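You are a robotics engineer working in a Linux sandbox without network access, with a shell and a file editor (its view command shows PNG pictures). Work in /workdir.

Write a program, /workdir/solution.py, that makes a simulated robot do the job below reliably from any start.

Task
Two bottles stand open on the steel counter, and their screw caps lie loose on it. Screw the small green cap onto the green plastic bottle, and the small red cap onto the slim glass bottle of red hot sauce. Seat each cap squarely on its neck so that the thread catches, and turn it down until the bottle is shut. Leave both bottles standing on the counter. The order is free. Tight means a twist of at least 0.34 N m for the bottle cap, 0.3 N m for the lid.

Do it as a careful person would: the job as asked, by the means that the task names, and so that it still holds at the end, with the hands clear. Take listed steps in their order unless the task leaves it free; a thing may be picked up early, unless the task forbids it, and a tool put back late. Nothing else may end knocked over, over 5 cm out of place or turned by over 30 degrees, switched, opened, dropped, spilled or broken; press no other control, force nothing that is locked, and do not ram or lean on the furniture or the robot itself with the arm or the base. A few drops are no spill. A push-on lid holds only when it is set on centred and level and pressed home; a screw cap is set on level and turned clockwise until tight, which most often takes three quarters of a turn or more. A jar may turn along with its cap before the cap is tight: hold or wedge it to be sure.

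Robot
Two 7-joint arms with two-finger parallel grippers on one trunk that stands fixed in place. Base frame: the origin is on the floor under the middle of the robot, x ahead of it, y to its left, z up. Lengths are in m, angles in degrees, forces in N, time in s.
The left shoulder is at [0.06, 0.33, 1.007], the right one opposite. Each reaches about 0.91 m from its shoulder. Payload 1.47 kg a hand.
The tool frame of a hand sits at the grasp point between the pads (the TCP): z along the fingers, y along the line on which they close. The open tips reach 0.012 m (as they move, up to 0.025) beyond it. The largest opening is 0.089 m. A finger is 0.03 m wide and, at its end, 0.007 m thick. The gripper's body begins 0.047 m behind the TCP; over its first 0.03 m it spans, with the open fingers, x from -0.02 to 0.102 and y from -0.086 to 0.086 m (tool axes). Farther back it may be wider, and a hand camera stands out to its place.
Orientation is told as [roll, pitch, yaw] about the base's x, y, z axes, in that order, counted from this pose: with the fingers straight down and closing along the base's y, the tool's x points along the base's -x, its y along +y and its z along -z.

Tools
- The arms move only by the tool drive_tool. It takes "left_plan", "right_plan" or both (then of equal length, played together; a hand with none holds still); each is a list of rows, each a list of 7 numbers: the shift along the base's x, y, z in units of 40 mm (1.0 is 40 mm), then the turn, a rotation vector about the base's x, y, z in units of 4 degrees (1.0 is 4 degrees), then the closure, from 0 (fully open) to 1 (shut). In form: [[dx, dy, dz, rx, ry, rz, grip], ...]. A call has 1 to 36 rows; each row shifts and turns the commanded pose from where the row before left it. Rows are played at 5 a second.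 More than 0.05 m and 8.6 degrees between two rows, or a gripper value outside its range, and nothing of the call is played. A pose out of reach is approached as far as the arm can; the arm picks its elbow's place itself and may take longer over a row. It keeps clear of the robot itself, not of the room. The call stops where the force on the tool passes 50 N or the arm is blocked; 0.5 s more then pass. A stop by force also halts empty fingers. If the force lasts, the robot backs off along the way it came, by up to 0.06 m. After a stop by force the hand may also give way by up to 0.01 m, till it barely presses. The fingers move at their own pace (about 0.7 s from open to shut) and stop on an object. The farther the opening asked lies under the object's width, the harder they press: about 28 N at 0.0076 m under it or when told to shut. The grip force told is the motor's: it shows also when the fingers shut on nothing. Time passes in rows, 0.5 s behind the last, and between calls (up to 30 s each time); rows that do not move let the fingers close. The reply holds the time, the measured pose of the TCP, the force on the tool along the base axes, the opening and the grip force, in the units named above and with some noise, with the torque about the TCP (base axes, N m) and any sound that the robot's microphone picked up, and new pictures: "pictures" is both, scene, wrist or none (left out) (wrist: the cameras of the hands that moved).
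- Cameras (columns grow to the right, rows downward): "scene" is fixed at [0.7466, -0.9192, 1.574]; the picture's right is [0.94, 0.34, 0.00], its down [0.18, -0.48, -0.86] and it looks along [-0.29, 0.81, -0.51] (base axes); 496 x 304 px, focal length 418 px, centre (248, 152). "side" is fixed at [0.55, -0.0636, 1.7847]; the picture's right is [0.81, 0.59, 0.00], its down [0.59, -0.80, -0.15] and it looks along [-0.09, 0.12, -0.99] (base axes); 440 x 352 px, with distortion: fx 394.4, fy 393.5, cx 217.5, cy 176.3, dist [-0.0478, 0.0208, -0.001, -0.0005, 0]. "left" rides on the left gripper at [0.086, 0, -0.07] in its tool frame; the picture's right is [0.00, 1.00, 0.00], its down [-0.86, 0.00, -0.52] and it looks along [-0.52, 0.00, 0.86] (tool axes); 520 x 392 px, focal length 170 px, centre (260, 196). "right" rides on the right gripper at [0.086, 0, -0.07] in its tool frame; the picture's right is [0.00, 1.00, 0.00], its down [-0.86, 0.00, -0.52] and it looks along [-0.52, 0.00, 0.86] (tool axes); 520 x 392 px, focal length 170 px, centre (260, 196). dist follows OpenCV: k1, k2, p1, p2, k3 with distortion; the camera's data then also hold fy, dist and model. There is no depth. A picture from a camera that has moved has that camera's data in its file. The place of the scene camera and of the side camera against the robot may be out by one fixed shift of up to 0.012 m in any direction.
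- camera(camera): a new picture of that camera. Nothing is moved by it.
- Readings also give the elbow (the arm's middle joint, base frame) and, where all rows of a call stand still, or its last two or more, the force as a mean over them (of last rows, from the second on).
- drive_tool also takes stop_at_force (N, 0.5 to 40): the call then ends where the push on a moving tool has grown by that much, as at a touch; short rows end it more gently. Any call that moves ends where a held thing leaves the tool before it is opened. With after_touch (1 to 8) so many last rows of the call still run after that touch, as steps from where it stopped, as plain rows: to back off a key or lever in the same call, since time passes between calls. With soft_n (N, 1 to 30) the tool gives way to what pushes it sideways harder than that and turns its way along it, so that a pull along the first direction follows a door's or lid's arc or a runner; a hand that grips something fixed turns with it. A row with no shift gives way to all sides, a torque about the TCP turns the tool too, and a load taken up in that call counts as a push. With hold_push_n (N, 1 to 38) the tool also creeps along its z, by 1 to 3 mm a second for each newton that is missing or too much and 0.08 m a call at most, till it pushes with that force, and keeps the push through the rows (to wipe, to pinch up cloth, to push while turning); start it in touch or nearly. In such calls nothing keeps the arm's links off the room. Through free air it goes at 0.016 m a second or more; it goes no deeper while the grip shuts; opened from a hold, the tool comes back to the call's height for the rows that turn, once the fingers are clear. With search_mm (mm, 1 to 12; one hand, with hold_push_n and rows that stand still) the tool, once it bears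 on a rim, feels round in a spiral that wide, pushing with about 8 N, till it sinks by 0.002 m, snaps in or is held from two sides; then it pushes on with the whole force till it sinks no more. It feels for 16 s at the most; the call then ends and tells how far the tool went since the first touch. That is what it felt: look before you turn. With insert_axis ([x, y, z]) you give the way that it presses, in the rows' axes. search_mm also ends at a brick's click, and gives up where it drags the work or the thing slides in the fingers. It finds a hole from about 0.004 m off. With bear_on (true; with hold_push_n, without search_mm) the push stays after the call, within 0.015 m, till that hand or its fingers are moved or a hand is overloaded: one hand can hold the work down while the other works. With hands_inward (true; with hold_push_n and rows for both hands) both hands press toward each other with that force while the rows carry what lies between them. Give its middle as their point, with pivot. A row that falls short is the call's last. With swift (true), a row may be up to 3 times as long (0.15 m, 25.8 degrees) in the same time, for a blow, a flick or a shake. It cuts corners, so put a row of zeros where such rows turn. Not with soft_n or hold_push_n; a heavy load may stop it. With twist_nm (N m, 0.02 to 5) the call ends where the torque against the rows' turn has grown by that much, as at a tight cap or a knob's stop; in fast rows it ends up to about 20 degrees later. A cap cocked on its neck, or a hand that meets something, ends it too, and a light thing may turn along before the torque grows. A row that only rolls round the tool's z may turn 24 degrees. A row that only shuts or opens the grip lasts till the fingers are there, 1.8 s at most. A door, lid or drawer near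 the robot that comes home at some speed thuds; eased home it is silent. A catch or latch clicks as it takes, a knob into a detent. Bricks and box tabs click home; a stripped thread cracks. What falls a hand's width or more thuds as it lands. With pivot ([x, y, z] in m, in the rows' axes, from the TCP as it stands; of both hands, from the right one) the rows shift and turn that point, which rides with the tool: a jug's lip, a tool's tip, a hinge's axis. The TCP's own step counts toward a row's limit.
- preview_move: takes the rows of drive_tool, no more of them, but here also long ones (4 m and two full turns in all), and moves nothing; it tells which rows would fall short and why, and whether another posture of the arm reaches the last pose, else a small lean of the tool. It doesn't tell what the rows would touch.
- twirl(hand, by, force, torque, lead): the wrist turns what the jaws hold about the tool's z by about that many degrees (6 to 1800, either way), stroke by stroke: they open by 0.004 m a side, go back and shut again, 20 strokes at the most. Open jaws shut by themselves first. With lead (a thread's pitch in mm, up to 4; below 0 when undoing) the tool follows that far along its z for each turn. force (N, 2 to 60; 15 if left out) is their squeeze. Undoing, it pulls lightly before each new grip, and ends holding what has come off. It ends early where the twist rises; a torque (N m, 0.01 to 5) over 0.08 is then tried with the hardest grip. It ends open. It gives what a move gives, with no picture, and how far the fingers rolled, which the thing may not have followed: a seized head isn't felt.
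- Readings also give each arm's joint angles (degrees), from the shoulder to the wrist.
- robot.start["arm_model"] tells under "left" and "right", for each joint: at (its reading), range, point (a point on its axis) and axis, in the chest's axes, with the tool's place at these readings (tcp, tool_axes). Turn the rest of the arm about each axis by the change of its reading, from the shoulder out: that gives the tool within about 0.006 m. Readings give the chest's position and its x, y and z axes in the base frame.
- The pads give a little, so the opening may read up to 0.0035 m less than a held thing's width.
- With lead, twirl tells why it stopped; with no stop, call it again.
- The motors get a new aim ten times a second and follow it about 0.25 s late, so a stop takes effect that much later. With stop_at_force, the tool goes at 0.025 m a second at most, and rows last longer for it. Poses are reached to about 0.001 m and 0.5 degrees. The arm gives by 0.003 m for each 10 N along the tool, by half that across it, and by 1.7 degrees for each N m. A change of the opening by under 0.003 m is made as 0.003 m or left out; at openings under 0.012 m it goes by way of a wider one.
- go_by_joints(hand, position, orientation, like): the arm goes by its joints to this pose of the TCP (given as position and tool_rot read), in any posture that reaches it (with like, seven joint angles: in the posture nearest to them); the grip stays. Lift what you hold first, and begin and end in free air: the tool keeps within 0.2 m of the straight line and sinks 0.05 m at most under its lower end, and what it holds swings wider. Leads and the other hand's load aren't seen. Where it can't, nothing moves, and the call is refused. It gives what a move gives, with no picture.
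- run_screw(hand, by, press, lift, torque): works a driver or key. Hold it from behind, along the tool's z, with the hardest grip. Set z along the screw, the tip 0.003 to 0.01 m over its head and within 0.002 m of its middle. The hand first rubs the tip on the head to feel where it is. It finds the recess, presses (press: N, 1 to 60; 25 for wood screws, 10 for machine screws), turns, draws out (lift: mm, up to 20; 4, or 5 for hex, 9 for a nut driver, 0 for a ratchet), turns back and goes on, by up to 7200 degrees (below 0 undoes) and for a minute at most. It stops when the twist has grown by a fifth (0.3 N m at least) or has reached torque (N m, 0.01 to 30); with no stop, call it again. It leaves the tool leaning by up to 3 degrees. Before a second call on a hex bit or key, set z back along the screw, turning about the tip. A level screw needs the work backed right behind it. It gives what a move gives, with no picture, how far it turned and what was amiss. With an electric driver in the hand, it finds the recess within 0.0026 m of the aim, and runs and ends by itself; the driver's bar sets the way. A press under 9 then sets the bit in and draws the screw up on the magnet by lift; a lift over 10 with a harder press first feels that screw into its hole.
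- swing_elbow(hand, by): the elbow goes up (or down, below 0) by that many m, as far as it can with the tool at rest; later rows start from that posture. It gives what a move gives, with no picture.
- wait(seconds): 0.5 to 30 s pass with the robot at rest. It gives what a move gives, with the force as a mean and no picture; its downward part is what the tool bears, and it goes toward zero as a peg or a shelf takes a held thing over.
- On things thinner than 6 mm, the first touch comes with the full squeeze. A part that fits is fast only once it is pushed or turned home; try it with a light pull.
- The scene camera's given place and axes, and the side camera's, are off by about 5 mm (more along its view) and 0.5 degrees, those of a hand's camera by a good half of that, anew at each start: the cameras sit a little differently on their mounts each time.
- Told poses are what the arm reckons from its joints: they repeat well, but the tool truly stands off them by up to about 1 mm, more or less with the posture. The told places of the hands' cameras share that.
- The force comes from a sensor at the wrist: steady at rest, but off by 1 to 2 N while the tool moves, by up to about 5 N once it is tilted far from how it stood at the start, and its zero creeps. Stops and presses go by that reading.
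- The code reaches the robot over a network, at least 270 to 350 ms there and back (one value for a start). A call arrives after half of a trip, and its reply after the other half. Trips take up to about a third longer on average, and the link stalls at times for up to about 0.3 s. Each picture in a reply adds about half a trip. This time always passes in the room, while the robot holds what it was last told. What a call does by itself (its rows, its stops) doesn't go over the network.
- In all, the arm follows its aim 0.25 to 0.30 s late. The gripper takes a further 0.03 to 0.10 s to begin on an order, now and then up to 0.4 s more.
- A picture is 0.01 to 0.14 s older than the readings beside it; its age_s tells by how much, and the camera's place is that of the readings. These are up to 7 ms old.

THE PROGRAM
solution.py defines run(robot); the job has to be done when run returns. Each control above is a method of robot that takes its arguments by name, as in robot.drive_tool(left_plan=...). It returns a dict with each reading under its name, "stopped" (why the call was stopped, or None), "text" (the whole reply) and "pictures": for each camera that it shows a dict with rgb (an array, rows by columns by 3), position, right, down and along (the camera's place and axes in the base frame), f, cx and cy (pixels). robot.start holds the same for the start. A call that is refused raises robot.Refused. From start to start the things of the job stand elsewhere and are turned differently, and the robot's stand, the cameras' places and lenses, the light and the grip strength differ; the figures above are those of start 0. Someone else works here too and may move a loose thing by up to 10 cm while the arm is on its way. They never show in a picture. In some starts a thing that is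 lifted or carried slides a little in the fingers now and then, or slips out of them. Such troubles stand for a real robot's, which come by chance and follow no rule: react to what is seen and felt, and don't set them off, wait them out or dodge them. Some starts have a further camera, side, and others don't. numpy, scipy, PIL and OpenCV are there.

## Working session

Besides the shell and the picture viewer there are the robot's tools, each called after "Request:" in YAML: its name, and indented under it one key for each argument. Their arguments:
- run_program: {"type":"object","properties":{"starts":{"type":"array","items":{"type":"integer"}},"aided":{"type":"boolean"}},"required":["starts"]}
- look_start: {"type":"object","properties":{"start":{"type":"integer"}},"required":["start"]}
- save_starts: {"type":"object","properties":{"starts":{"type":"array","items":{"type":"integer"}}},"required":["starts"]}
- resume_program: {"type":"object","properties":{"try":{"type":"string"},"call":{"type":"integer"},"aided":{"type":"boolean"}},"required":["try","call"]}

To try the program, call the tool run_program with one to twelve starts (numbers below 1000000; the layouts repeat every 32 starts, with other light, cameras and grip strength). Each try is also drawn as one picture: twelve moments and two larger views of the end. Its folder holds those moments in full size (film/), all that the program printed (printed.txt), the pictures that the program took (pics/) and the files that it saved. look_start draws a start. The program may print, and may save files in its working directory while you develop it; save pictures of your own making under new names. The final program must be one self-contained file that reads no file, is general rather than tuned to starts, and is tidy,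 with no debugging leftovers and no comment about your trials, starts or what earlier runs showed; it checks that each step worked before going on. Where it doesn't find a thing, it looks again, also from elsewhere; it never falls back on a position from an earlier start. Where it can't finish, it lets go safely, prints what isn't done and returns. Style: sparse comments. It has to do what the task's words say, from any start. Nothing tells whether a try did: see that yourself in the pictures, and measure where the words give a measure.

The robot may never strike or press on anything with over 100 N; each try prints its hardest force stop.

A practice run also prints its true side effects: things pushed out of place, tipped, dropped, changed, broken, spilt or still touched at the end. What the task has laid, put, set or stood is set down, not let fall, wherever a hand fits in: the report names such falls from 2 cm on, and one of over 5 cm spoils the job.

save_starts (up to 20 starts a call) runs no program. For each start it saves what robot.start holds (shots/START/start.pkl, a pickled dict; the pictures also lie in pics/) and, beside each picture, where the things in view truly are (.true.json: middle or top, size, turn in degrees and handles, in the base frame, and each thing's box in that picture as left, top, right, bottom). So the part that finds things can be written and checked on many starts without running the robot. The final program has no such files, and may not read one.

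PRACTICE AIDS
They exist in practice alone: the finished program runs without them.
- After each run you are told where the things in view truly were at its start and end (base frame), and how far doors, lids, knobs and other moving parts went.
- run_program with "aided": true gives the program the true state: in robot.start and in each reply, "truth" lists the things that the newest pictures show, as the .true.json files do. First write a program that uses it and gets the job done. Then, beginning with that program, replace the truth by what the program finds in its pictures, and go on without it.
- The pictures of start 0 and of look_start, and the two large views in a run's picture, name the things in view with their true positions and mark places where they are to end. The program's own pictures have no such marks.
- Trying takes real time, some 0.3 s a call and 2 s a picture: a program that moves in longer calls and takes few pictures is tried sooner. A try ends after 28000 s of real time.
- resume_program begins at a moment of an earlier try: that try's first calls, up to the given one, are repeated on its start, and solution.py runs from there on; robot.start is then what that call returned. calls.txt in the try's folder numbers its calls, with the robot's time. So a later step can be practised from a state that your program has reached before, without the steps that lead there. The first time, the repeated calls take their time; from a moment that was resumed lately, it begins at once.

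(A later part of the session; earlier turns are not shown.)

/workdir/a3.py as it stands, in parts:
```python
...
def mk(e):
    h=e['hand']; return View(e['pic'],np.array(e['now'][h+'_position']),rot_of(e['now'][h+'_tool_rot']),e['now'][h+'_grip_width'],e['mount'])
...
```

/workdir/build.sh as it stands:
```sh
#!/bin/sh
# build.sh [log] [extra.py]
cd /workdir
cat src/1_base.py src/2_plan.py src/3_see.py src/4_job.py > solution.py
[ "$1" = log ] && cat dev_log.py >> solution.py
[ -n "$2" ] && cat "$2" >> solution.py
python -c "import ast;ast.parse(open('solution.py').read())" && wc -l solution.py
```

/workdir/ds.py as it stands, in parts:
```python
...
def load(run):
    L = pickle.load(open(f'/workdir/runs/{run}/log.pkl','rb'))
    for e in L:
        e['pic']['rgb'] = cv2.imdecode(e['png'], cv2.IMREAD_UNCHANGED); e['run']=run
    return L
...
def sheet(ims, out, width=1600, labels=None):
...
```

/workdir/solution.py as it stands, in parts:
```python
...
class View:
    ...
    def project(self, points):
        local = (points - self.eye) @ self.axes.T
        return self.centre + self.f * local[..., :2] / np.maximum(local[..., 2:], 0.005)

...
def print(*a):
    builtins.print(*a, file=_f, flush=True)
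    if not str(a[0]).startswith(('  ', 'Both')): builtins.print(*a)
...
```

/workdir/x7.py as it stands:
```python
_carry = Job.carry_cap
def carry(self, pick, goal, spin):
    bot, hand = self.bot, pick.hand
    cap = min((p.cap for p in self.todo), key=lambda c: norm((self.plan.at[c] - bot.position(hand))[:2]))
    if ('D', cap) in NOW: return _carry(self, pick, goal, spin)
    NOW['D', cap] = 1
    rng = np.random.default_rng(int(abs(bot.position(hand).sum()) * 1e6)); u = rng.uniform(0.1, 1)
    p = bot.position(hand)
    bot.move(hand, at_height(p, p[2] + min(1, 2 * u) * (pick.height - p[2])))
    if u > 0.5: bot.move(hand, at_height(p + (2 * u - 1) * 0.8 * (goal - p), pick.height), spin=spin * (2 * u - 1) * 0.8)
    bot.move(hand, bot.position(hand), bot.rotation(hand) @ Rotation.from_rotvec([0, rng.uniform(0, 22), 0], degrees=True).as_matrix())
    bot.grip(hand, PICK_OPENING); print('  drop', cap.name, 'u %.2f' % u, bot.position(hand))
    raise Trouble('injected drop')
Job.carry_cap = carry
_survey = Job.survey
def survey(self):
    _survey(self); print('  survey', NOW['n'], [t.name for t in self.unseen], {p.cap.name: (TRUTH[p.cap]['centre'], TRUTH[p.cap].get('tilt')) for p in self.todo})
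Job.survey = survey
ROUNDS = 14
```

Request:
run_program:
  starts: [39,40,41,42,43,44,45,46,47,48,49,50]
  aided: true

```text
start 39: the program ran to its end; ended at 829 s after 418 calls; force stops 0; side effects: hot sauce/cap was dropped, not set down; lime bottle/cap was dropped, not set down; picture: runs/030_start39/film.png
truly, at the start (base frame, m): lime juice bottle middle [0.512, -0.242, 0.871], turned 76.0 degrees; hot sauce bottle middle [0.564, -0.078, 0.891], turned -11.0 degrees; lid middle [0.58, 0.28, 0.809], turned 180.0 degrees; bottle cap middle [0.58, -0.18, 0.808], turned 180.0 degrees
truly, at the end (base frame, m): lime juice bottle middle [0.513, -0.242, 0.871], turned 68.0 degrees; hot sauce bottle middle [0.567, -0.077, 0.891], turned -10.0 degrees
truly, parts that move: right counter drawer slides from 0 (shut) to 380 (open) mm: 0 at the start, 0 to 0 on the way, 0 at the end; left counter drawer slides from 0 (shut) to 380 (open) mm: 0 at the start, 0 to 0 on the way, 0 at the end; left press dial turns from 0 (shut) to 240 (open) degrees: 0 at the start, 0 to 0 on the way, 0 at the end
Looking again: injected drop.
Looking again: injected drop.
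Looking again: the green cap has turned over.
Not done: the red cap is not screwed on.

start 40: the program ran to its end; ended at 1096 s after 547 calls; force stops 0; side effects: lime bottle/cap tipped; lime bottle was pushed out of place; picture: runs/030_start40/film.png
truly, at the start (base frame, m): lime juice bottle middle [0.549, 0.029, 0.871], turned 174.0 degrees; hot sauce bottle middle [0.54, 0.117, 0.891], turned 15.0 degrees; bottle cap middle [0.53, -0.23, 0.808], turned 180.0 degrees
truly, at the end (base frame, m): lime juice bottle middle [0.547, -0.145, 0.871], turned 173.0 degrees; hot sauce bottle middle [0.54, 0.118, 0.891], turned 15.0 degrees
truly, parts that move: right counter drawer slides from 0 (shut) to 380 (open) mm: 0 at the start, 0 to 0 on the way, 0 at the end; left counter drawer slides from 0 (shut) to 380 (open) mm: 0 at the start, 0 to 0 on the way, 0 at the end; dial turns from 0 (shut) to 355 (open) degrees: 0 at the start, 0 to 0 on the way, 0 at the end; left press dial turns from 0 (shut) to 240 (open) degrees: 0 at the start, 0 to 0 on the way, 0 at the end
Looking again: injected drop.
Looking again: injected drop.
Looking again: the red cap has turned over.
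Looking again: the fingers did not find the counter round the red cap.
Looking again: the fingers did not find the counter round the red cap.
Looking again: the fingers did not find the counter round the red cap.
Looking again: the fingers did not find the counter round the red cap.
Looking again: the fingers did not find the counter round the red cap.
Looking again: the fingers did not find the counter round the red cap.
Looking again: the fingers did not find the counter round the red cap.
Looking again: the fingers did not find the counter round the red cap.
Looking again: the fingers did not find the counter round the red cap.
Looking again: the fingers did not find the counter round the red cap.
Looking again: the fingers did not find the counter round the red cap.
Not done: the green cap is not screwed on; the red cap is not screwed on; the green bottle is not back in its place.

start 41: the program ran to its end; ended at 1177 s after 633 calls; force stops 0; side effects: none; picture: runs/030_start41/film.png
truly, at the start (base frame, m): lime juice bottle middle [0.574, -0.016, 0.871], turned 29.0 degrees; hot sauce bottle middle [0.472, 0.116, 0.891], turned 150.0 degrees; bottle cap middle [0.53, -0.18, 0.808], turned 180.0 degrees; lid middle [0.53, 0.28, 0.809], turned 180.0 degrees
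truly, at the end (base frame, m): lime juice bottle middle [0.572, -0.017, 0.871], turned 20.0 degrees; hot sauce bottle middle [0.473, 0.116, 0.891], turned 150.0 degrees
truly, parts that move: right counter drawer slides from 0 (shut) to 380 (open) mm: 0 at the start, 0 to 0 on the way, 0 at the end; left counter drawer slides from 0 (shut) to 380 (open) mm: 0 at the start, 0 to 0 on the way, 0 at the end; left press dial turns from 0 (shut) to 240 (open) degrees: 0 at the start, 0 to 0 on the way, 0 at the end
Looking again: injected drop.
Looking again: the red cap has turned over.
Looking again: injected drop.
Looking again: the green cap has turned over.
Looking again: the red cap has turned over.
Looking again: the red cap has turned over.
Looking again: the red cap has turned over.
Looking again: the red cap has turned over.
Looking again: the red cap has turned over.
Looking again: the red cap has turned over.
Looking again: the red cap has turned over.
Looking again: the red cap has turned over.
Not done: the red cap is not screwed on.

start 42: the program ran to its end; ended at 639 s after 348 calls; force stops 0; side effects: none; picture: runs/030_start42/film.png
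truly, at the start (base frame, m): lime juice bottle middle [0.484, -0.21, 0.871], turned -78.0 degrees; hot sauce bottle middle [0.603, -0.028, 0.891], turned 134.0 degrees; bottle cap middle [0.53, -0.28, 0.808], turned 180.0 degrees; lid middle [0.53, 0.18, 0.809], turned 180.0 degrees
truly, at the end (base frame, m): lime juice bottle middle [0.485, -0.21, 0.871], turned -76.0 degrees; hot sauce bottle middle [0.606, -0.028, 0.891], turned 136.0 degrees
truly, parts that move: right counter drawer slides from 0 (shut) to 380 (open) mm: 0 at the start, 0 to 0 on the way, 0 at the end; left counter drawer slides from 0 (shut) to 380 (open) mm: 0 at the start, 0 to 0 on the way, 0 at the end
Looking again: injected drop.
Looking again: injected drop.

start 43: the program ran to its end; ended at 1294 s after 667 calls; force stops 0; side effects: hot sauce/cap was dropped, not set down; lime bottle/cap was dropped, not set down; picture: runs/030_start43/film.png
truly, at the start (base frame, m): lime juice bottle middle [0.678, -0.255, 0.871], turned -159.0 degrees; hot sauce bottle middle [0.587, -0.016, 0.891], turned 45.0 degrees; lid middle [0.58, 0.18, 0.809], turned 180.0 degrees
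truly, at the end (base frame, m): lime juice bottle middle [0.679, -0.258, 0.871], turned -167.0 degrees; hot sauce bottle middle [0.589, -0.016, 0.891], turned 49.0 degrees
truly, parts that move: right counter drawer slides from 0 (shut) to 380 (open) mm: 0 at the start, 0 to 0 on the way, 0 at the end; left counter drawer slides from 0 (shut) to 380 (open) mm: 0 at the start, 0 to 0 on the way, 0 at the end; dial turns from 0 (shut) to 355 (open) degrees: 0 at the start, 0 to 0 on the way, 0 at the end; left press dial turns from 0 (shut) to 240 (open) degrees: 0 at the start, 0 to 0 on the way, 0 at the end
Looking again: injected drop.
Looking again: the red cap has turned over.
Looking again: injected drop.
Looking again: the green cap has turned over.

start 44: the program ran to its end; ended at 725 s after 370 calls; force stops 0; side effects: hot sauce/cap was dropped, not set down; lime bottle/cap was dropped, not set down; picture: runs/030_start44/film.png
truly, at the start (base frame, m): lime juice bottle middle [0.474, 0.09, 0.871], turned -137.0 degrees; hot sauce bottle middle [0.465, 0.357, 0.891], turned -37.0 degrees
truly, at the end (base frame, m): lime juice bottle middle [0.474, 0.091, 0.871], turned -136.0 degrees; hot sauce bottle middle [0.467, 0.363, 0.891], turned -40.0 degrees; lid middle [0.467, 0.363, 0.978], turned -119.0 degrees
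truly, parts that move: right counter drawer slides from 0 (shut) to 380 (open) mm: 0 at the start, 0 to 0 on the way, 0 at the end; left counter drawer slides from 0 (shut) to 380 (open) mm: 0 at the start, 0 to 0 on the way, 0 at the end; dial turns from 0 (shut) to 355 (open) degrees: 0 at the start, 0 to 0 on the way, 0 at the end
Looking again: injected drop.
Looking again: injected drop.
Looking again: the red cap has turned over.
Not done: the green cap is not screwed on.

start 45: the program ran to its end; ended at 626 s after 346 calls; force stops 0; side effects: lime bottle/cap tipped; picture: runs/030_start45/film.png
truly, at the start (base frame, m): lime juice bottle middle [0.479, -0.261, 0.871], turned -36.0 degrees; hot sauce bottle middle [0.611, 0.235, 0.891], turned -145.0 degrees; bottle cap middle [0.53, -0.18, 0.808], turned 180.0 degrees
truly, at the end (base frame, m): lime juice bottle middle [0.481, -0.337, 0.871], turned -36.0 degrees; hot sauce bottle middle [0.609, 0.187, 0.891], turned -141.0 degrees; bottle cap middle [0.603, -0.16, 0.808], turned 31.0 degrees; slice of bread middle [0.761, -0.329, 0.81]; slice of bread middle [0.761, -0.213, 0.81]; right counter drawer middle [0.604, -0.103, 0.676], slid to 0.0 (shut 0.0, open 0.38)
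truly, parts that move: right counter drawer slides from 0 (shut) to 380 (open) mm: 0 at the start, 0 to 0 on the way, 0 at the end; left counter drawer slides from 0 (shut) to 380 (open) mm: 0 at the start, 0 to 0 on the way, 0 at the end; dial turns from 0 (shut) to 355 (open) degrees: 0 at the start, 0 to 0 on the way, 0 at the end; left press dial turns from 0 (shut) to 240 (open) degrees: 0 at the start, 0 to 0 on the way, 0 at the end
Looking again: injected drop.
Looking again: the red cap has turned over.
Looking again: the left hand fell short: None.
Looking again: the left hand fell short: None.
Looking again: the left hand fell short: None.
Looking again: the left hand fell short: None.
Looking again: the left hand fell short: None.
Looking again: the left hand fell short: None.
Looking again: the left hand fell short: None.
Looking again: the left hand fell short: None.
Looking again: the left hand fell short: None.
Looking again: the left hand fell short: None.
Not done: the green cap is not screwed on; the green bottle is not back in its place; the hot sauce bottle is not back in its place.

start 46: the program ran to its end; ended at 729 s after 372 calls; force stops 0; side effects: lime bottle/cap tipped; picture: runs/030_start46/film.png
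truly, at the start (base frame, m): lime juice bottle middle [0.545, 0.148, 0.871], turned 80.0 degrees; hot sauce bottle middle [0.469, 0.343, 0.891], turned -33.0 degrees; bottle cap middle [0.53, -0.18, 0.808], turned 180.0 degrees; lid middle [0.53, 0.28, 0.809], turned 180.0 degrees
truly, at the end (base frame, m): lime juice bottle middle [0.544, 0.149, 0.871], turned 82.0 degrees; hot sauce bottle middle [0.469, 0.348, 0.891], turned -33.0 degrees; lid middle [0.469, 0.348, 0.978], turned 172.0 degrees
truly, parts that move: right counter drawer slides from 0 (shut) to 380 (open) mm: 0 at the start, 0 to 0 on the way, 0 at the end; left counter drawer slides from 0 (shut) to 380 (open) mm: 0 at the start, 0 to 0 on the way, 0 at the end; dial turns from 0 (shut) to 355 (open) degrees: 0 at the start, 0 to 0 on the way, 0 at the end
Looking again: injected drop.
Looking again: what the hand held has slipped out.
Looking again: the red cap has turned over.
Looking again: what the hand held has slipped out.
Looking again: the red cap has turned over.
Not done: the green cap is not screwed on.

start 47: the program ran to its end; ended at 1034 s after 501 calls; force stops 0; side effects: lime bottle/cap tipped; hot sauce/cap was dropped, not set down; lime bottle/cap was dropped, not set down; picture: runs/030_start47/film.png
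truly, at the start (base frame, m): lime juice bottle middle [0.474, -0.078, 0.871], turned -156.0 degrees; hot sauce bottle middle [0.594, -0.087, 0.891], turned -51.0 degrees; lid middle [0.48, 0.18, 0.809], turned 180.0 degrees; bottle cap middle [0.48, -0.28, 0.808], turned 180.0 degrees
truly, at the end (base frame, m): lime juice bottle middle [0.476, -0.075, 0.871], turned -155.0 degrees; hot sauce bottle middle [0.602, -0.091, 0.891], turned -50.0 degrees
truly, parts that move: right counter drawer slides from 0 (shut) to 380 (open) mm: 0 at the start, 0 to 0 on the way, 0 at the end; dial turns from 0 (shut) to 355 (open) degrees: 0 at the start, 0 to 0 on the way, 0 at the end; left press dial turns from 0 (shut) to 240 (open) degrees: 0 at the start, 0 to 0 on the way, 0 at the end; left counter drawer slides from 0 (shut) to 380 (open) mm: 0 at the start, 0 to 0 on the way, 0 at the end
Looking again: injected drop.
Looking again: injected drop.
Looking again: the red cap has turned over.
Not done: the green cap is not screwed on.

start 48: the program ran to its end; ended at 898 s after 470 calls; force stops 0; side effects: none; picture: runs/030_start48/film.png
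truly, at the start (base frame, m): lime juice bottle middle [0.609, -0.309, 0.871], turned 72.0 degrees; hot sauce bottle middle [0.624, 0.002, 0.891], turned -108.0 degrees; lid middle [0.53, 0.18, 0.809], turned -180.0 degrees; bottle cap middle [0.53, -0.28, 0.808], turned -180.0 degrees
truly, at the end (base frame, m): lime juice bottle middle [0.606, -0.309, 0.871], turned 55.0 degrees; hot sauce bottle middle [0.624, 0.006, 0.891], turned -100.0 degrees
truly, parts that move: right counter drawer slides from 0 (shut) to 380 (open) mm: 0 at the start, 0 to 0 on the way, 0 at the end; left counter drawer slides from 0 (shut) to 380 (open) mm: 0 at the start, 0 to 0 on the way, 0 at the end; left press dial turns from 0 (shut) to 240 (open) degrees: 0 at the start, 0 to 0 on the way, 0 at the end
Looking again: injected drop.
Looking again: injected drop.
Looking again: the green cap has turned over.

start 49: the program ran to its end; ended at 1197 s after 629 calls; force stops 0; side effects: none; picture: runs/030_start49/film.png
truly, at the start (base frame, m): lime juice bottle middle [0.493, -0.029, 0.871], turned 11.0 degrees; hot sauce bottle middle [0.462, 0.246, 0.891], turned -150.0 degrees; bottle cap middle [0.53, -0.18, 0.808], turned 180.0 degrees
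truly, at the end (base frame, m): lime juice bottle middle [0.494, -0.031, 0.871], turned 14.0 degrees; hot sauce bottle middle [0.464, 0.172, 0.891], turned -146.0 degrees; lid middle [0.51, 0.407, 0.809], turned 50.0 degrees
truly, parts that move: right counter drawer slides from 0 (shut) to 380 (open) mm: 0 at the start, 0 to 0 on the way, 0 at the end; left press dial turns from 0 (shut) to 240 (open) degrees: 0 at the start, 0 to 0 on the way, 0 at the end; left counter drawer slides from 0 (shut) to 380 (open) mm: 0 at the start, 0 to 0 on the way, 0 at the end; dial turns from 0 (shut) to 355 (open) degrees: 0 at the start, 0 to 0 on the way, 0 at the end
Looking again: injected drop.
Looking again: the green cap has turned over.
Looking again: what the hand held has slipped out.
Looking again: what the hand held has slipped out.
Looking again: injected drop.
Looking again: the red cap has turned over.
Looking again: what the hand held has slipped out.
Looking again: the red cap has turned over.
Looking again: the red cap has turned over.
Looking again: what the hand held has slipped out.
Not done: the red cap is not screwed on; the hot sauce bottle is not back in its place.

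start 50: the program ran to its end; ended at 371 s after 214 calls; force stops 0; side effects: none; picture: runs/030_start50/film.png
truly, at the start (base frame, m): lime juice bottle middle [0.561, -0.123, 0.871], turned 169.0 degrees; hot sauce bottle middle [0.551, 0.244, 0.891], turned 120.0 degrees; lid middle [0.53, 0.18, 0.809], turned 180.0 degrees
truly, at the end (base frame, m): lime juice bottle middle [0.561, -0.124, 0.871], turned 160.0 degrees; hot sauce bottle middle [0.528, 0.344, 0.891], turned 121.0 degrees; lid middle [0.633, 0.157, 0.809], turned -21.0 degrees; left counter drawer middle [0.604, 0.332, 0.676], slid to 0.0 (shut 0.0, open 0.38); slice of tomato middle [0.745, 0.18, 0.808], turned -100.0 degrees; slice of tomato middle [0.745, 0.11, 0.808], turned -140.0 degrees; salad tray middle [0.805, 0.135, 0.807], turned 180.0 degrees; slice of tomato middle [0.745, 0.04, 0.808], turned 180.0 degrees; tongs middle [0.857, 0.374, 0.815], turned -2.0 degrees; slice of cucumber middle [0.815, 0.14, 0.807], turned -80.0 degrees; sausage middle [0.85, 0.245, 0.814]; dial middle [0.77, 0.59, 0.848], turned to 0.0 degrees (shut 0.0, open 355.0); sausage middle [0.85, 0.215, 0.814]
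truly, parts that move: right counter drawer slides from 0 (shut) to 380 (open) mm: 0 at the start, 0 to 0 on the way, 0 at the end; left counter drawer slides from 0 (shut) to 380 (open) mm: 0 at the start, 0 to 0 on the way, 0 at the end; dial turns from 0 (shut) to 355 (open) degrees: 0 at the start, 0 to 0 on the way, 0 at the end
Looking again: injected drop.
Looking again: the right hand fell short: None.
Looking again: the right hand fell short: None.
Looking again: the right hand fell short: None.
Looking again: the right hand fell short: None.
Looking again: the right hand fell short: None.
Looking again: the right hand fell short: None.
Looking again: the right hand fell short: None.
Looking again: the right hand fell short: None.
Looking again: the right hand fell short: None.
Looking again: the right hand fell short: None.
Looking again: the right hand fell short: None.
Looking again: the right hand fell short: None.
Looking again: the right hand fell short: None.
Not done: the red cap is not screwed on; the hot sauce bottle is not back in its place.
```

```bash
cd /workdir; for s in 39 40 41 44 45; do echo == $s; grep "drop\|survey\|Looking\|shift\|attitude\|step\|stop" runs/030_start$s/dev.txt | grep -v injected | sed 's/  */ /g; s/Looking again/LA/' | cut -c1-170 | head -22; done
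```

```text
== 39
 survey 14 [] {'green cap': ([0.58, -0.18, 0.808], 0), 'red cap': ([0.58, 0.28, 0.809], 0)}
 step 14 red cap right -25.0 [-0.05 0. 0. ] lift 0.004 True
 drop red cap u 0.59 [0.5704 0.2283 1.0428]
 survey 80 [] {'green cap': ([0.58, -0.18, 0.808], 0), 'red cap': ([0.729, 0.249, 0.809], 180)}
 step 80 green cap left -20.0 [ 0. -0.05 0. ] lift 0.004 True
 drop green cap u 0.72 [ 0.5565 -0.2191 1.003 ]
 survey 146 [] {'green cap': ([0.553, -0.212, 0.808], 180), 'red cap': ([0.729, 0.249, 0.809], 180)}
 step 146 green cap left -20.0 [ 0. -0.025 0. ] lift 0.004 True
 view 37 attitude green cap [0. 0. 1.] -> [-0. -0. -1.] true tilt 180
LA: the green cap has turned over.
 survey 200 [] {'green cap': ([0.553, -0.212, 0.808], 180), 'red cap': ([0.729, 0.249, 0.809], 180)}
 step 200 red cap left 5.0 [0. 0.125 0. ] lift 0.004 False
 shift 222 green cap right from [ 0.5534 -0.2118 0.8 ] [-0. -0. -1.] 135 55 to [ 0.5784 -0.1368 0.8 ] [-0.5 0.866 0. ] 120 -35 height 0.853
 view 47 attitude green cap [-0. -0. -1.] -> [-0. -0. -1.] true tilt 180
 survey 263 [] {'green cap': ([0.573, -0.127, 0.814], 90), 'red cap': ([0.729, 0.249, 0.809], 180)}
 shift 263 green cap right from [ 0.5744 -0.1287 0.8 ] [-0.5 0.866 0. ] -60.00000000000002 0 to [ 0.5744 -0.1537 0.8 ] [-0.4056 0.4056 0.8192] -45 55 height 0.853
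 view 54 attitude green cap [-0.5 0.866 0. ] -> [-0.5 0.866 0. ] true tilt 90
 survey 302 [] {'green cap': ([0.578, -0.157, 0.808], 0), 'red cap': ([0.729, 0.249, 0.809], 180)}
 step 302 green cap left -35.0 [0. 0. 0.] lift 0.0 True
 view 66 attitude green cap [0. 0. 1.] -> [0. 0. 1.] true tilt 0
 step 360 green cap left -35.0 [0.0011 0.0756 0. ] lift 0.004 False
 step 382 red cap right -10.0 [ 0.0504 -0.1262 0. ] lift 0.004 False
== 40
 survey 14 [] {'green cap': ([0.53, -0.23, 0.808], 0), 'red cap': ([0.53, 0.23, 0.809], 0)}
 step 14 green cap left 45.0 [0. 0. 0.] lift 0.0 True
 drop green cap u 0.91 [ 0.5432 -0.0613 1.058 ]
 survey 72 [] {'green cap': ([0.713, 0.062, 0.819], 90), 'red cap': ([0.53, 0.23, 0.809], 0)}
 step 72 green cap right 85.0 [ 0. -0.175 0. ] lift 0.004 False
 step 94 red cap right 20.0 [0. 0. 0.] lift 0.0 True
 drop red cap u 0.22 [0.5293 0.2298 0.9196]
 survey 149 [] {'green cap': ([0.713, 0.062, 0.819], 90), 'red cap': ([0.677, 0.233, 0.809], 180)}
 step 149 red cap right 0.0 [0. 0. 0.] lift 0.0 True
 view 38 attitude red cap [0. 0. 1.] -> [-0. -0. -1.] true tilt 180
LA: the red cap has turned over.
 survey 195 [] {'green cap': ([0.713, 0.062, 0.819], 90), 'red cap': ([0.677, 0.233, 0.809], 180)}
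 shift 195 red cap left from [0.6763 0.2349 0.8 ] [-0. -0. -1.] 135 0 to [0.5263 0.3349 0.8 ] [ 0. 0. -1.] 150 0 height 0.883
 view 44 attitude red cap [-0. -0. -1.] -> [-0. -0. -1.] true tilt 180
LA: the fingers did not find the counter round the red cap.
 survey 225 [] {'green cap': ([0.713, 0.062, 0.819], 90), 'red cap': ([0.677, 0.233, 0.809], 180)}
 shift 225 red cap left from [0.6765 0.2349 0.8 ] [-0. -0. -1.] 135 0 to [0.5265 0.3349 0.8 ] [ 0. 0. -1.] 150 0 height 0.883
 view 51 attitude red cap [-0. -0. -1.] -> [-0. -0. -1.] true tilt 180
LA: the fingers did not find the counter round the red cap.
 survey 255 [] {'green cap': ([0.713, 0.062, 0.819], 90), 'red cap': ([0.677, 0.233, 0.809], 180)}
 shift 255 red cap left from [0.6765 0.2351 0.8 ] [-0. -0. -1.] 135 0 to [0.5265 0.3351 0.8 ] [ 0. 0. -1.] 150 0 height 0.883
 view 58 attitude red cap [-0. -0. -1.] -> [-0. -0. -1.] true tilt 180
== 41
 survey 14 [] {'green cap': ([0.53, -0.18, 0.808], 0), 'red cap': ([0.53, 0.28, 0.809], 0)}
 step 14 red cap right 0.0 [0. 0. 0.] lift 0.0 True
 drop red cap u 0.20 [0.5297 0.2795 0.9141]
 survey 71 [] {'green cap': ([0.53, -0.18, 0.808], 0), 'red cap': ([0.596, 0.289, 0.809], 180)}
 step 71 red cap right 15.0 [0. 0. 0.] lift 0.0 True
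 view 22 attitude red cap [0. 0. 1.] -> [-0. -0. -1.] true tilt 180
LA: the red cap has turned over.
 survey 117 [] {'green cap': ([0.53, -0.18, 0.808], 0), 'red cap': ([0.596, 0.289, 0.809], 180)}
 step 117 green cap left 5.0 [0. 0. 0.] lift 0.0 True
 drop green cap u 0.30 [ 0.5296 -0.1801 0.9324]
 survey 174 [] {'green cap': ([0.532, -0.184, 0.808], 180), 'red cap': ([0.596, 0.289, 0.809], 180)}
 step 174 green cap left 5.0 [0. 0. 0.] lift 0.0 True
 view 45 attitude green cap [0. 0. 1.] -> [-0. -0. -1.] true tilt 180
LA: the green cap has turned over.
 survey 220 [] {'green cap': ([0.532, -0.184, 0.808], 180), 'red cap': ([0.596, 0.289, 0.809], 180)}
 shift 220 green cap right from [ 0.5312 -0.1839 0.8 ] [-0. -0. -1.] -75 55 to [ 0.5312 -0.2089 0.8 ] [ 0.2588 -0.9659 -0. ] -75 -35 height 0.853
 view 51 attitude green cap [-0. -0. -1.] -> [-0. -0. -1.] true tilt 180
 survey 261 [] {'green cap': ([0.534, -0.219, 0.814], 90), 'red cap': ([0.596, 0.289, 0.809], 180)}
 shift 261 green cap right from [ 0.533 -0.2236 0.8 ] [ 0.2588 -0.9659 -0. ] 105.00000000000001 0 to [ 0.533 -0.2486 0.8 ] [ 0.2868 -0.4967 0.8192] 120 55 height 0.853
 view 58 attitude green cap [ 0.2588 -0.9659 -0. ] -> [ 0.309 -0.9511 -0. ] true tilt 90
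 survey 300 [] {'green cap': ([0.524, -0.234, 0.808], 0), 'red cap': ([0.596, 0.289, 0.809], 180)}
 step 300 green cap left 20.0 [0. 0. 0.] lift 0.0 True
== 44
 survey 14 [] {'green cap': ([0.53, -0.18, 0.808], 0), 'red cap': ([0.53, 0.28, 0.809], 0)}
 step 14 green cap left 45.0 [0. 0. 0.] lift 0.0 True
 drop green cap u 0.67 [ 0.5142 -0.1051 1.0037]
 survey 72 [] {'green cap': ([0.634, -0.012, 0.808], 0), 'red cap': ([0.53, 0.28, 0.809], 0)}
 step 72 red cap right 40.0 [0. 0.075 0. ] lift 0.004 True
 drop red cap u 1.00 [0.4762 0.4009 1.0423]
 survey 136 [] {'green cap': ([0.634, -0.012, 0.808], 0), 'red cap': ([0.517, 0.368, 0.809], 180)}
 step 136 red cap right 40.0 [ 0. -0.175 0. ] lift 0.004 True
 view 36 attitude red cap [0. 0. 1.] -> [-0. -0. -1.] true tilt 180
LA: the red cap has turned over.
 survey 190 [] {'green cap': ([0.634, -0.012, 0.808], 0), 'red cap': ([0.517, 0.368, 0.809], 180)}
 shift 190 red cap left from [0.5144 0.3702 0.8 ] [-0. -0. -1.] 105 55 to [0.5144 0.4452 0.8 ] [-0.5 0.866 0. ] 120 -35 height 0.853
 view 42 attitude red cap [-0. -0. -1.] -> [-0. -0. -1.] true tilt 180
 survey 231 [] {'green cap': ([0.634, -0.012, 0.808], 0), 'red cap': ([0.512, 0.455, 0.814], 90)}
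 shift 231 red cap left from [0.5093 0.4597 0.8 ] [-0.5 0.866 0. ] -60.00000000000001 0 to [0.5343 0.4597 0.8 ] [-0.2868 0.4967 0.8192] -60 55 height 0.853
 view 49 attitude red cap [-0.5 0.866 0. ] -> [-0.5 0.866 0. ] true tilt 90
 survey 270 [] {'green cap': ([0.634, -0.012, 0.808], 0), 'red cap': ([0.543, 0.446, 0.809], 0)}
 step 270 red cap right 25.0 [0. 0. 0.] lift 0.0 True
 view 61 attitude red cap [0. 0. 1.] -> [0. 0. 1.] true tilt 0
 step 334 red cap left -85.0 [0.0069 0.1013 0. ] lift 0.004 False
 survey 370 [] {'green cap': ([0.634, -0.012, 0.808], 0)}
== 45
 survey 14 [] {'green cap': ([0.53, -0.18, 0.808], 0), 'red cap': ([0.53, 0.28, 0.809], 0)}
 step 14 red cap right 75.0 [ 0. -0.05 0. ] lift 0.004 True
 drop red cap u 0.16 [0.5294 0.2808 0.8943]
 survey 80 [] {'green cap': ([0.53, -0.18, 0.808], 0), 'red cap': ([0.528, 0.339, 0.809], 180)}
 step 80 red cap right 10.0 [0. 0. 0.] lift 0.0 True
 view 23 attitude red cap [0. 0. 1.] -> [-0. -0. -1.] true tilt 180
LA: the red cap has turned over.
 survey 126 [] {'green cap': ([0.53, -0.18, 0.808], 0), 'red cap': ([0.528, 0.339, 0.809], 180)}
 shift 126 red cap left from [0.5281 0.3386 0.8 ] [-0. -0. -1.] 105 55 to [0.5281 0.3636 0.8 ] [-0.866 0.5 0. ] 150 -35 height 0.853
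 view 29 attitude red cap [-0. -0. -1.] -> [-0. -0. -1.] true tilt 180
 survey 167 [] {'green cap': ([0.53, -0.18, 0.808], 0), 'red cap': ([0.519, 0.368, 0.814], 90)}
 shift 167 red cap left from [0.5189 0.3689 0.8 ] [-0.866 0.5 0. ] -29.999999999999993 0 to [0.5189 0.3939 0.8 ] [0.1485 0.554 0.8192] -105 55 height 0.853
 view 36 attitude red cap [-0.866 0.5 0. ] -> [-0.9135 0.4067 0. ] true tilt 90
 survey 206 [] {'green cap': ([0.53, -0.18, 0.808], 0), 'red cap': ([0.519, 0.381, 0.809], 0)}
 step 206 red cap right -5.0 [0. 0. 0.] lift 0.0 True
 view 48 attitude red cap [0. 0. 1.] -> [0. 0. 1.] true tilt 0
 step 268 green cap left -25.0 [ 0. -0.075 0. ] lift 0.004 True
 drop green cap u 0.34 [ 0.5295 -0.1804 0.9465]
LA: the left hand fell short: None.
LA: the left hand fell short: None.
LA: the left hand fell short: None.
LA: the left hand fell short: None.
```

```bash
cd /workdir; for s in 46 47 49 50; do echo == $s; grep "drop\|survey\|Looking\|shift\|attitude\|step\|stop" runs/030_start$s/dev.txt | grep -v injected | sed 's/  */ /g; s/Looking again/LA/' | cut -c1-170 | head -$([ $s = 49 ] && echo 50 || echo 18); done; grep -h "survey" runs/030_start{39,44,46,47}/dev.txt | grep "\['" | cut -c1-200
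```

```text
== 46
 survey 14 [] {'green cap': ([0.53, -0.18, 0.808], 0), 'red cap': ([0.53, 0.28, 0.809], 0)}
 step 14 green cap left 45.0 [-0.025 -0.05 0. ] lift 0.004 True
 drop green cap u 0.95 [0.5218 0.0222 1.0285]
 survey 80 [] {'green cap': ([0.677, 0.055, 0.808], 180), 'red cap': ([0.53, 0.28, 0.809], 0)}
 step 80 red cap right 40.0 [0. 0.1 0. ] lift 0.004 True
 [stop] call 120 t 216.0 drive_tool what the hand held has slipped out [0.5275 0.2855 1.0425] [0.4642 0.4412 0.8896]
LA: what the hand held has slipped out.
 survey 142 [] {'green cap': ([0.677, 0.055, 0.808], 180), 'red cap': ([0.502, 0.262, 0.809], 180)}
 step 142 red cap right 40.0 [0. 0. 0.] lift 0.0 True
 view 36 attitude red cap [0. 0. 1.] -> [-0. -0. -1.] true tilt 180
LA: the red cap has turned over.
 survey 188 [] {'green cap': ([0.677, 0.055, 0.808], 180), 'red cap': ([0.502, 0.262, 0.809], 180)}
 shift 188 red cap left from [0.501 0.2625 0.8 ] [-0. -0. -1.] -150 55 to [0.526 0.2625 0.8 ] [-0.866 -0.5 -0. ] -150 -35 height 0.853
 view 42 attitude red cap [-0. -0. -1.] -> [-0. -0. -1.] true tilt 180
 [stop] call 209 t 382.2 drive_tool what the hand held has slipped out [0.5326 0.2664 0.858 ] [ 0.2999 -0.6 1.1501]
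LA: what the hand held has slipped out.
 survey 229 [] {'green cap': ([0.677, 0.055, 0.808], 180), 'red cap': ([0.546, 0.272, 0.809], 0)}
 shift 229 red cap left from [0.5436 0.2729 0.8 ] [-0. -0. -1.] 45 55 to [0.5186 0.2729 0.8 ] [-0.866 0.5 -0. ] 150 -35 height 0.853
== 47
 survey 14 [] {'green cap': ([0.48, -0.28, 0.808], 0), 'red cap': ([0.48, 0.18, 0.809], 0)}
 step 14 green cap left 10.0 [0. 0. 0.] lift 0.0 True
 drop green cap u 0.91 [ 0.4754 -0.1452 1.003 ]
 survey 90 ['green cap'] {'green cap': ([0.628, -0.135, 0.815], 90), 'red cap': ([0.48, 0.18, 0.809], 0)}
 step 90 green cap left -5.0 [0. 0. 0.] lift 0.0 True
 step 110 green cap right -55.0 [0. 0.1 0. ] lift 0.004 False
 step 132 red cap right 85.0 [0. 0.125 0. ] lift 0.004 True
 drop red cap u 0.41 [0.4793 0.1819 1.0022]
 survey 215 ['green cap'] {'green cap': ([0.628, -0.135, 0.815], 90), 'red cap': ([0.453, 0.317, 0.814], 90)}
 step 215 red cap left -85.0 [0. 0.125 0. ] lift 0.004 False
 step 237 red cap right 0.0 [0. 0. 0.] lift 0.0 True
 view 60 attitude red cap [0. 0. 1.] -> [ 0.309 -0.9511 -0. ] true tilt 90
LA: the red cap has turned over.
 survey 301 ['green cap'] {'green cap': ([0.628, -0.135, 0.815], 90), 'red cap': ([0.453, 0.317, 0.814], 90)}
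 shift 301 red cap left from [0.4524 0.3179 0.8 ] [ 0.309 -0.9511 -0. ] 108.0 0 to [0.4774 0.2929 0.8 ] [ 0.1485 -0.554 0.8192] 105 55 height 0.883
 view 72 attitude red cap [ 0.309 -0.9511 -0. ] -> [ 0.1045 -0.9945 -0. ] true tilt 90
 survey 358 ['green cap'] {'green cap': ([0.628, -0.135, 0.815], 90), 'red cap': ([0.474, 0.311, 0.809], 0)}
 step 358 red cap right -5.0 [0. 0. 0.] lift 0.0 True
== 49
 survey 14 [] {'green cap': ([0.53, -0.18, 0.808], 0), 'red cap': ([0.53, 0.28, 0.809], 0)}
 step 14 green cap left 15.0 [0. 0. 0.] lift 0.0 True
 drop green cap u 0.12 [ 0.5295 -0.1799 0.8687]
 survey 71 [] {'green cap': ([0.499, -0.18, 0.808], 180), 'red cap': ([0.53, 0.28, 0.809], 0)}
 step 71 green cap left 0.0 [0. 0. 0.] lift 0.0 True
 view 22 attitude green cap [0. 0. 1.] -> [-0. -0. -1.] true tilt 180
LA: the green cap has turned over.
 survey 117 [] {'green cap': ([0.499, -0.18, 0.808], 180), 'red cap': ([0.53, 0.28, 0.809], 0)}
 shift 117 green cap right from [ 0.4978 -0.1795 0.8 ] [-0. -0. -1.] -90 55 to [ 0.5228 -0.2295 0.8 ] [-0.5 -0.866 0. ] -120 -35 height 0.853
 view 28 attitude green cap [-0. -0. -1.] -> [-0. -0. -1.] true tilt 180
 [stop] call 133 t 242.9 drive_tool what the hand held has slipped out [0.3011 0.5999 1.15 ] [ 0.4979 -0.1927 0.8565]
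LA: what the hand held has slipped out.
 survey 153 [] {'green cap': ([0.496, -0.153, 0.808], 180), 'red cap': ([0.53, 0.28, 0.809], 0)}
 shift 153 green cap right from [ 0.4953 -0.1528 0.8 ] [-0. -0. -1.] -60 55 to [ 0.5203 -0.2278 0.8 ] [-0.5 -0.866 0. ] -120 -35 height 0.963
 view 35 attitude green cap [-0. -0. -1.] -> [-0. -0. -1.] true tilt 180
 [stop] call 171 t 319.6 drive_tool what the hand held has slipped out [0.3001 0.6002 1.1502] [ 0.5101 -0.1929 0.9628]
LA: what the hand held has slipped out.
 survey 189 [] {'green cap': ([0.52, -0.268, 0.808], 180), 'red cap': ([0.53, 0.28, 0.809], 0)}
 shift 189 green cap right from [ 0.5191 -0.2679 0.8 ] [-0. -0. -1.] -90 55 to [ 0.5191 -0.2929 0.8 ] [ 0. -1. -0.] -90 -35 height 0.853
 view 42 attitude green cap [-0. -0. -1.] -> [-0. -0. -1.] true tilt 180
 survey 230 [] {'green cap': ([0.525, -0.302, 0.815], 90), 'red cap': ([0.53, 0.28, 0.809], 0)}
 shift 230 green cap right from [ 0.5222 -0.3075 0.8 ] [ 0. -1. -0.] 90.00000000000001 0 to [ 0.5222 -0.2825 0.8 ] [ 0.2868 -0.4967 0.8192] 120 55 height 0.883
 view 49 attitude green cap [ 0. -1. -0.] -> [-0.1045 -0.9945 -0. ] true tilt 90
 survey 269 [] {'green cap': ([0.519, -0.276, 0.808], 0), 'red cap': ([0.53, 0.28, 0.809], 0)}
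 step 269 green cap left 15.0 [0. 0. 0.] lift 0.0 True
 view 61 attitude green cap [0. 0. 1.] -> [0. 0. 1.] true tilt 0
 step 327 red cap right 20.0 [ 0. -0.075 0. ] lift 0.004 True
 drop red cap u 0.34 [0.5299 0.279 0.9722]
 survey 392 [] {'red cap': ([0.529, 0.276, 0.809], 180)}
 step 392 red cap right 5.0 [0. 0. 0.] lift 0.0 True
 view 86 attitude red cap [0. 0. 1.] -> [0.9781 0.2079 0. ] true tilt 180
LA: the red cap has turned over.
 survey 438 [] {'red cap': ([0.529, 0.276, 0.809], 180)}
 shift 438 red cap left from [0.5285 0.2771 0.8 ] [0.9781 0.2079 0. ] -168.0 0 to [0.5285 0.3521 0.8 ] [ 0.1485 -0.554 0.8192] 105 55 height 0.853
 view 92 attitude red cap [0.9781 0.2079 0. ] -> [0.9781 0.2079 0. ] true tilt 180
 [stop] call 454 t 857.3 drive_tool what the hand held has slipped out [0.5289 0.338 0.8537] [ 0.3012 -0.5998 1.1502]
LA: what the hand held has slipped out.
 survey 472 [] {'red cap': ([0.532, 0.334, 0.809], 180)}
 shift 472 red cap left from [0.531 0.3352 0.8 ] [0.9781 0.2079 0. ] -168.0 0 to [0.531 0.3602 0.8 ] [ 0.1485 -0.554 0.8192] 105 55 height 0.853
 view 99 attitude red cap [0.9781 0.2079 0. ] -> [-0. -0. -1.] true tilt 180
LA: the red cap has turned over.
 survey 498 [] {'red cap': ([0.532, 0.334, 0.809], 180)}
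 shift 498 red cap left from [0.531 0.3351 0.8 ] [-0. -0. -1.] 105 55 to [0.531 0.3601 0.8 ] [-0.2588 0.9659 -0. ] 105 -35 height 0.853
 view 105 attitude red cap [-0. -0. -1.] -> [-0. -0. -1.] true tilt 180
 survey 539 [] {'red cap': ([0.524, 0.401, 0.809], 180)}
 shift 539 red cap left from [0.5234 0.4024 0.8 ] [-0.2588 0.9659 -0. ] -74.99999999999999 0 to [0.5234 0.3774 0.8 ] [-0.2868 0.4967 0.8192] -60 55 height 0.883
 view 112 attitude red cap [-0.2588 0.9659 -0. ] -> [-0. -0. -1.] true tilt 180
LA: the red cap has turned over.
 survey 565 [] {'red cap': ([0.524, 0.401, 0.809], 180)}
 shift 565 red cap left from [0.5234 0.4025 0.8 ] [-0. -0. -1.] -180 0 to [0.5234 0.3775 0.8 ] [ 0. 0. -1.] -180 0 height 0.883
== 50
 survey 14 [] {'green cap': ([0.53, -0.28, 0.808], 0), 'red cap': ([0.53, 0.18, 0.809], 0)}
 step 14 green cap left -5.0 [0. 0. 0.] lift 0.0 True
 drop green cap u 0.31 [ 0.5294 -0.2806 0.9348]
 survey 69 [] {'green cap': ([0.527, -0.282, 0.808], 0), 'red cap': ([0.53, 0.18, 0.809], 0)}
 step 69 green cap left -20.0 [0. 0. 0.] lift 0.0 True
 view 22 attitude green cap [0. 0. 1.] -> [0. 0. 1.] true tilt 0
 step 127 red cap right 20.0 [-0.025 0.1 0. ] lift 0.004 True
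 drop red cap u 0.46 [0.5305 0.1802 1.0254]
LA: the right hand fell short: None.
LA: the right hand fell short: None.
LA: the right hand fell short: None.
LA: the right hand fell short: None.
LA: the right hand fell short: None.
LA: the right hand fell short: None.
LA: the right hand fell short: None.
LA: the right hand fell short: None.
LA: the right hand fell short: None.
LA: the right hand fell short: None.
  survey 90 ['green cap'] {'green cap': ([0.628, -0.135, 0.815], 90), 'red cap': ([0.48, 0.18, 0.809], 0)}
  survey 215 ['green cap'] {'green cap': ([0.628, -0.135, 0.815], 90), 'red cap': ([0.453, 0.317, 0.814], 90)}
  survey 301 ['green cap'] {'green cap': ([0.628, -0.135, 0.815], 90), 'red cap': ([0.453, 0.317, 0.814], 90)}
  survey 358 ['green cap'] {'green cap': ([0.628, -0.135, 0.815], 90), 'red cap': ([0.474, 0.311, 0.809], 0)}
  survey 501 ['green cap'] {'green cap': ([0.628, -0.135, 0.815], 90)}
```

```bash
cd /workdir; export OMP_NUM_THREADS=1; ./build.sh; tail -45 runs/030_start50/calls.txt | head -24 | cut -c1-200; cat > a15.py <<'EOF'
import ds
from solution import *
from a3 import mk
L=ds.load('030_start50'); e=L[-1]; print({k:x for k,x in e['now'].items() if 'right' in k and ('joint' in k or 'posi' in k or 'rot' in k)})
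L=ds.load('030_start45'); e=L[-1]; print({k:x for k,x in e['now'].items() if 'left' in k and ('joint' in k or 'posi' in k or 'rot' in k)})
L=ds.load('030_start47'); ims=[];lab=[]
idx=[i for i,e in enumerate(L) if 60<e['call']<92]
for i in idx:
    e=L[i]; v=mk(e); c=np.array([0.628,-0.135,0.815]); x,y=v.project(c).astype(int)
    im=cv2.copyMakeBorder(e['pic']['rgb'],60,60,60,60,0)
    if -10<x<530 and -10<y<400:
        ims.append(cv2.resize(im[y+20:y+100,x+20:x+100],None,fx=3,fy=3,interpolation=cv2.INTER_CUBIC)); lab.append(f'{i} {e["hand"]}')
for s in ('41',):
  L=ds.load('030_start'+s)
  for i,e in enumerate(L):
    for u in e['uses']:
        if u[0]=='attitude' and u[1]=='red cap' and len(ims)<17:
            v=mk(e); x,y=v.project(np.array(e['truth'][u[1]]['centre'])).astype(int)
            ims.append(cv2.resize(e['pic']['rgb'][y-40:y+40,x-40:x+40],None,fx=3,fy=3,interpolation=cv2.INTER_CUBIC)); lab.append(f'{s} {i} t{e["truth"][u[1]]["tilt"]} {(u[3][1]).round(1)}')
ds.sheet(ims,'v/a.png',1450,lab)
EOF
python a15.py; grep "attitude\|shift" runs/030_start41/dev.txt | tail -14 | sed 's/  */ /g' | cut -c1-170
```

```text
1191 solution.py
170 320.3 s drive_tool
171 321.7 s drive_tool
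172 323.2 s drive_tool
173 324.6 s drive_tool
174 327.1 s go_by_joints
175 328.6 s drive_tool
176 330.6 s drive_tool
177 332.3 s drive_tool
178 333.3 s drive_tool
179 334.4 s drive_tool
180 335.4 s drive_tool
181 336.4 s drive_tool
182 337.5 s drive_tool
183 338.6 s drive_tool
184 339.6 s drive_tool
185 340.7 s drive_tool
186 341.7 s drive_tool
187 342.8 s drive_tool
188 343.8 s drive_tool
189 344.9 s drive_tool
190 345.9 s drive_tool
191 347.0 s drive_tool
192 348.1 s drive_tool
193 349.1 s drive_tool
{'right_position': [0.5232, 0.3423, 0.8889], 'right_tool_rot': [-3.5, 87.1, -163.6], 'right_joint angles': [62.7, 59.8, 3.9, 68.9, -121.7, 55.9, 136.2], "right joints allow a turn about the tool's z of": [40.0, -310.0]}
{'left_position': [0.477, -0.3349, 0.8708], 'left_tool_rot': [1.5, 85.9, 156.2], 'left_joint angles': [58.9, 54.4, 12.1, 81.9, -131.1, 60.0, 140.9], "left joints allow a turn about the tool's z of": [330.0, -70.0]}
 view 58 attitude green cap [ 0.2588 -0.9659 -0. ] -> [ 0.309 -0.9511 -0. ] true tilt 90
 view 70 attitude green cap [0. 0. 1.] -> [0. 0. 1.] true tilt 0
 shift 359 red cap left from [0.5967 0.29 0.8 ] [-0. -0. -1.] -45 0 to [0.5467 0.315 0.8 ] [ 0. 0. -1.] -45 0 height 0.883
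 view 77 attitude red cap [-0. -0. -1.] -> [0. 0. 1.] true tilt 180
 view 88 attitude red cap [0. 0. 1.] -> [-0. -0. -1.] true tilt 180
 shift 431 red cap left from [0.5964 0.29 0.8 ] [-0. -0. -1.] -45 0 to [0.5464 0.315 0.8 ] [ 0. 0. -1.] -45 0 height 0.883
 view 94 attitude red cap [-0. -0. -1.] -> [0. 0. 1.] true tilt 180
 view 105 attitude red cap [0. 0. 1.] -> [-0. -0. -1.] true tilt 180
 shift 503 red cap left from [0.5965 0.2899 0.8 ] [-0. -0. -1.] -45 0 to [0.5465 0.3149 0.8 ] [ 0. 0. -1.] -45 0 height 0.883
 view 111 attitude red cap [-0. -0. -1.] -> [0. 0. 1.] true tilt 180
 view 122 attitude red cap [0. 0. 1.] -> [-0. -0. -1.] true tilt 180
 shift 575 red cap left from [0.5967 0.29 0.8 ] [-0. -0. -1.] -45 0 to [0.5467 0.315 0.8 ] [ 0. 0. -1.] -45 0 height 0.883
 view 128 attitude red cap [-0. -0. -1.] -> [0. 0. 1.] true tilt 180
 view 139 attitude red cap [0. 0. 1.] -> [-0. -0. -1.] true tilt 180
```

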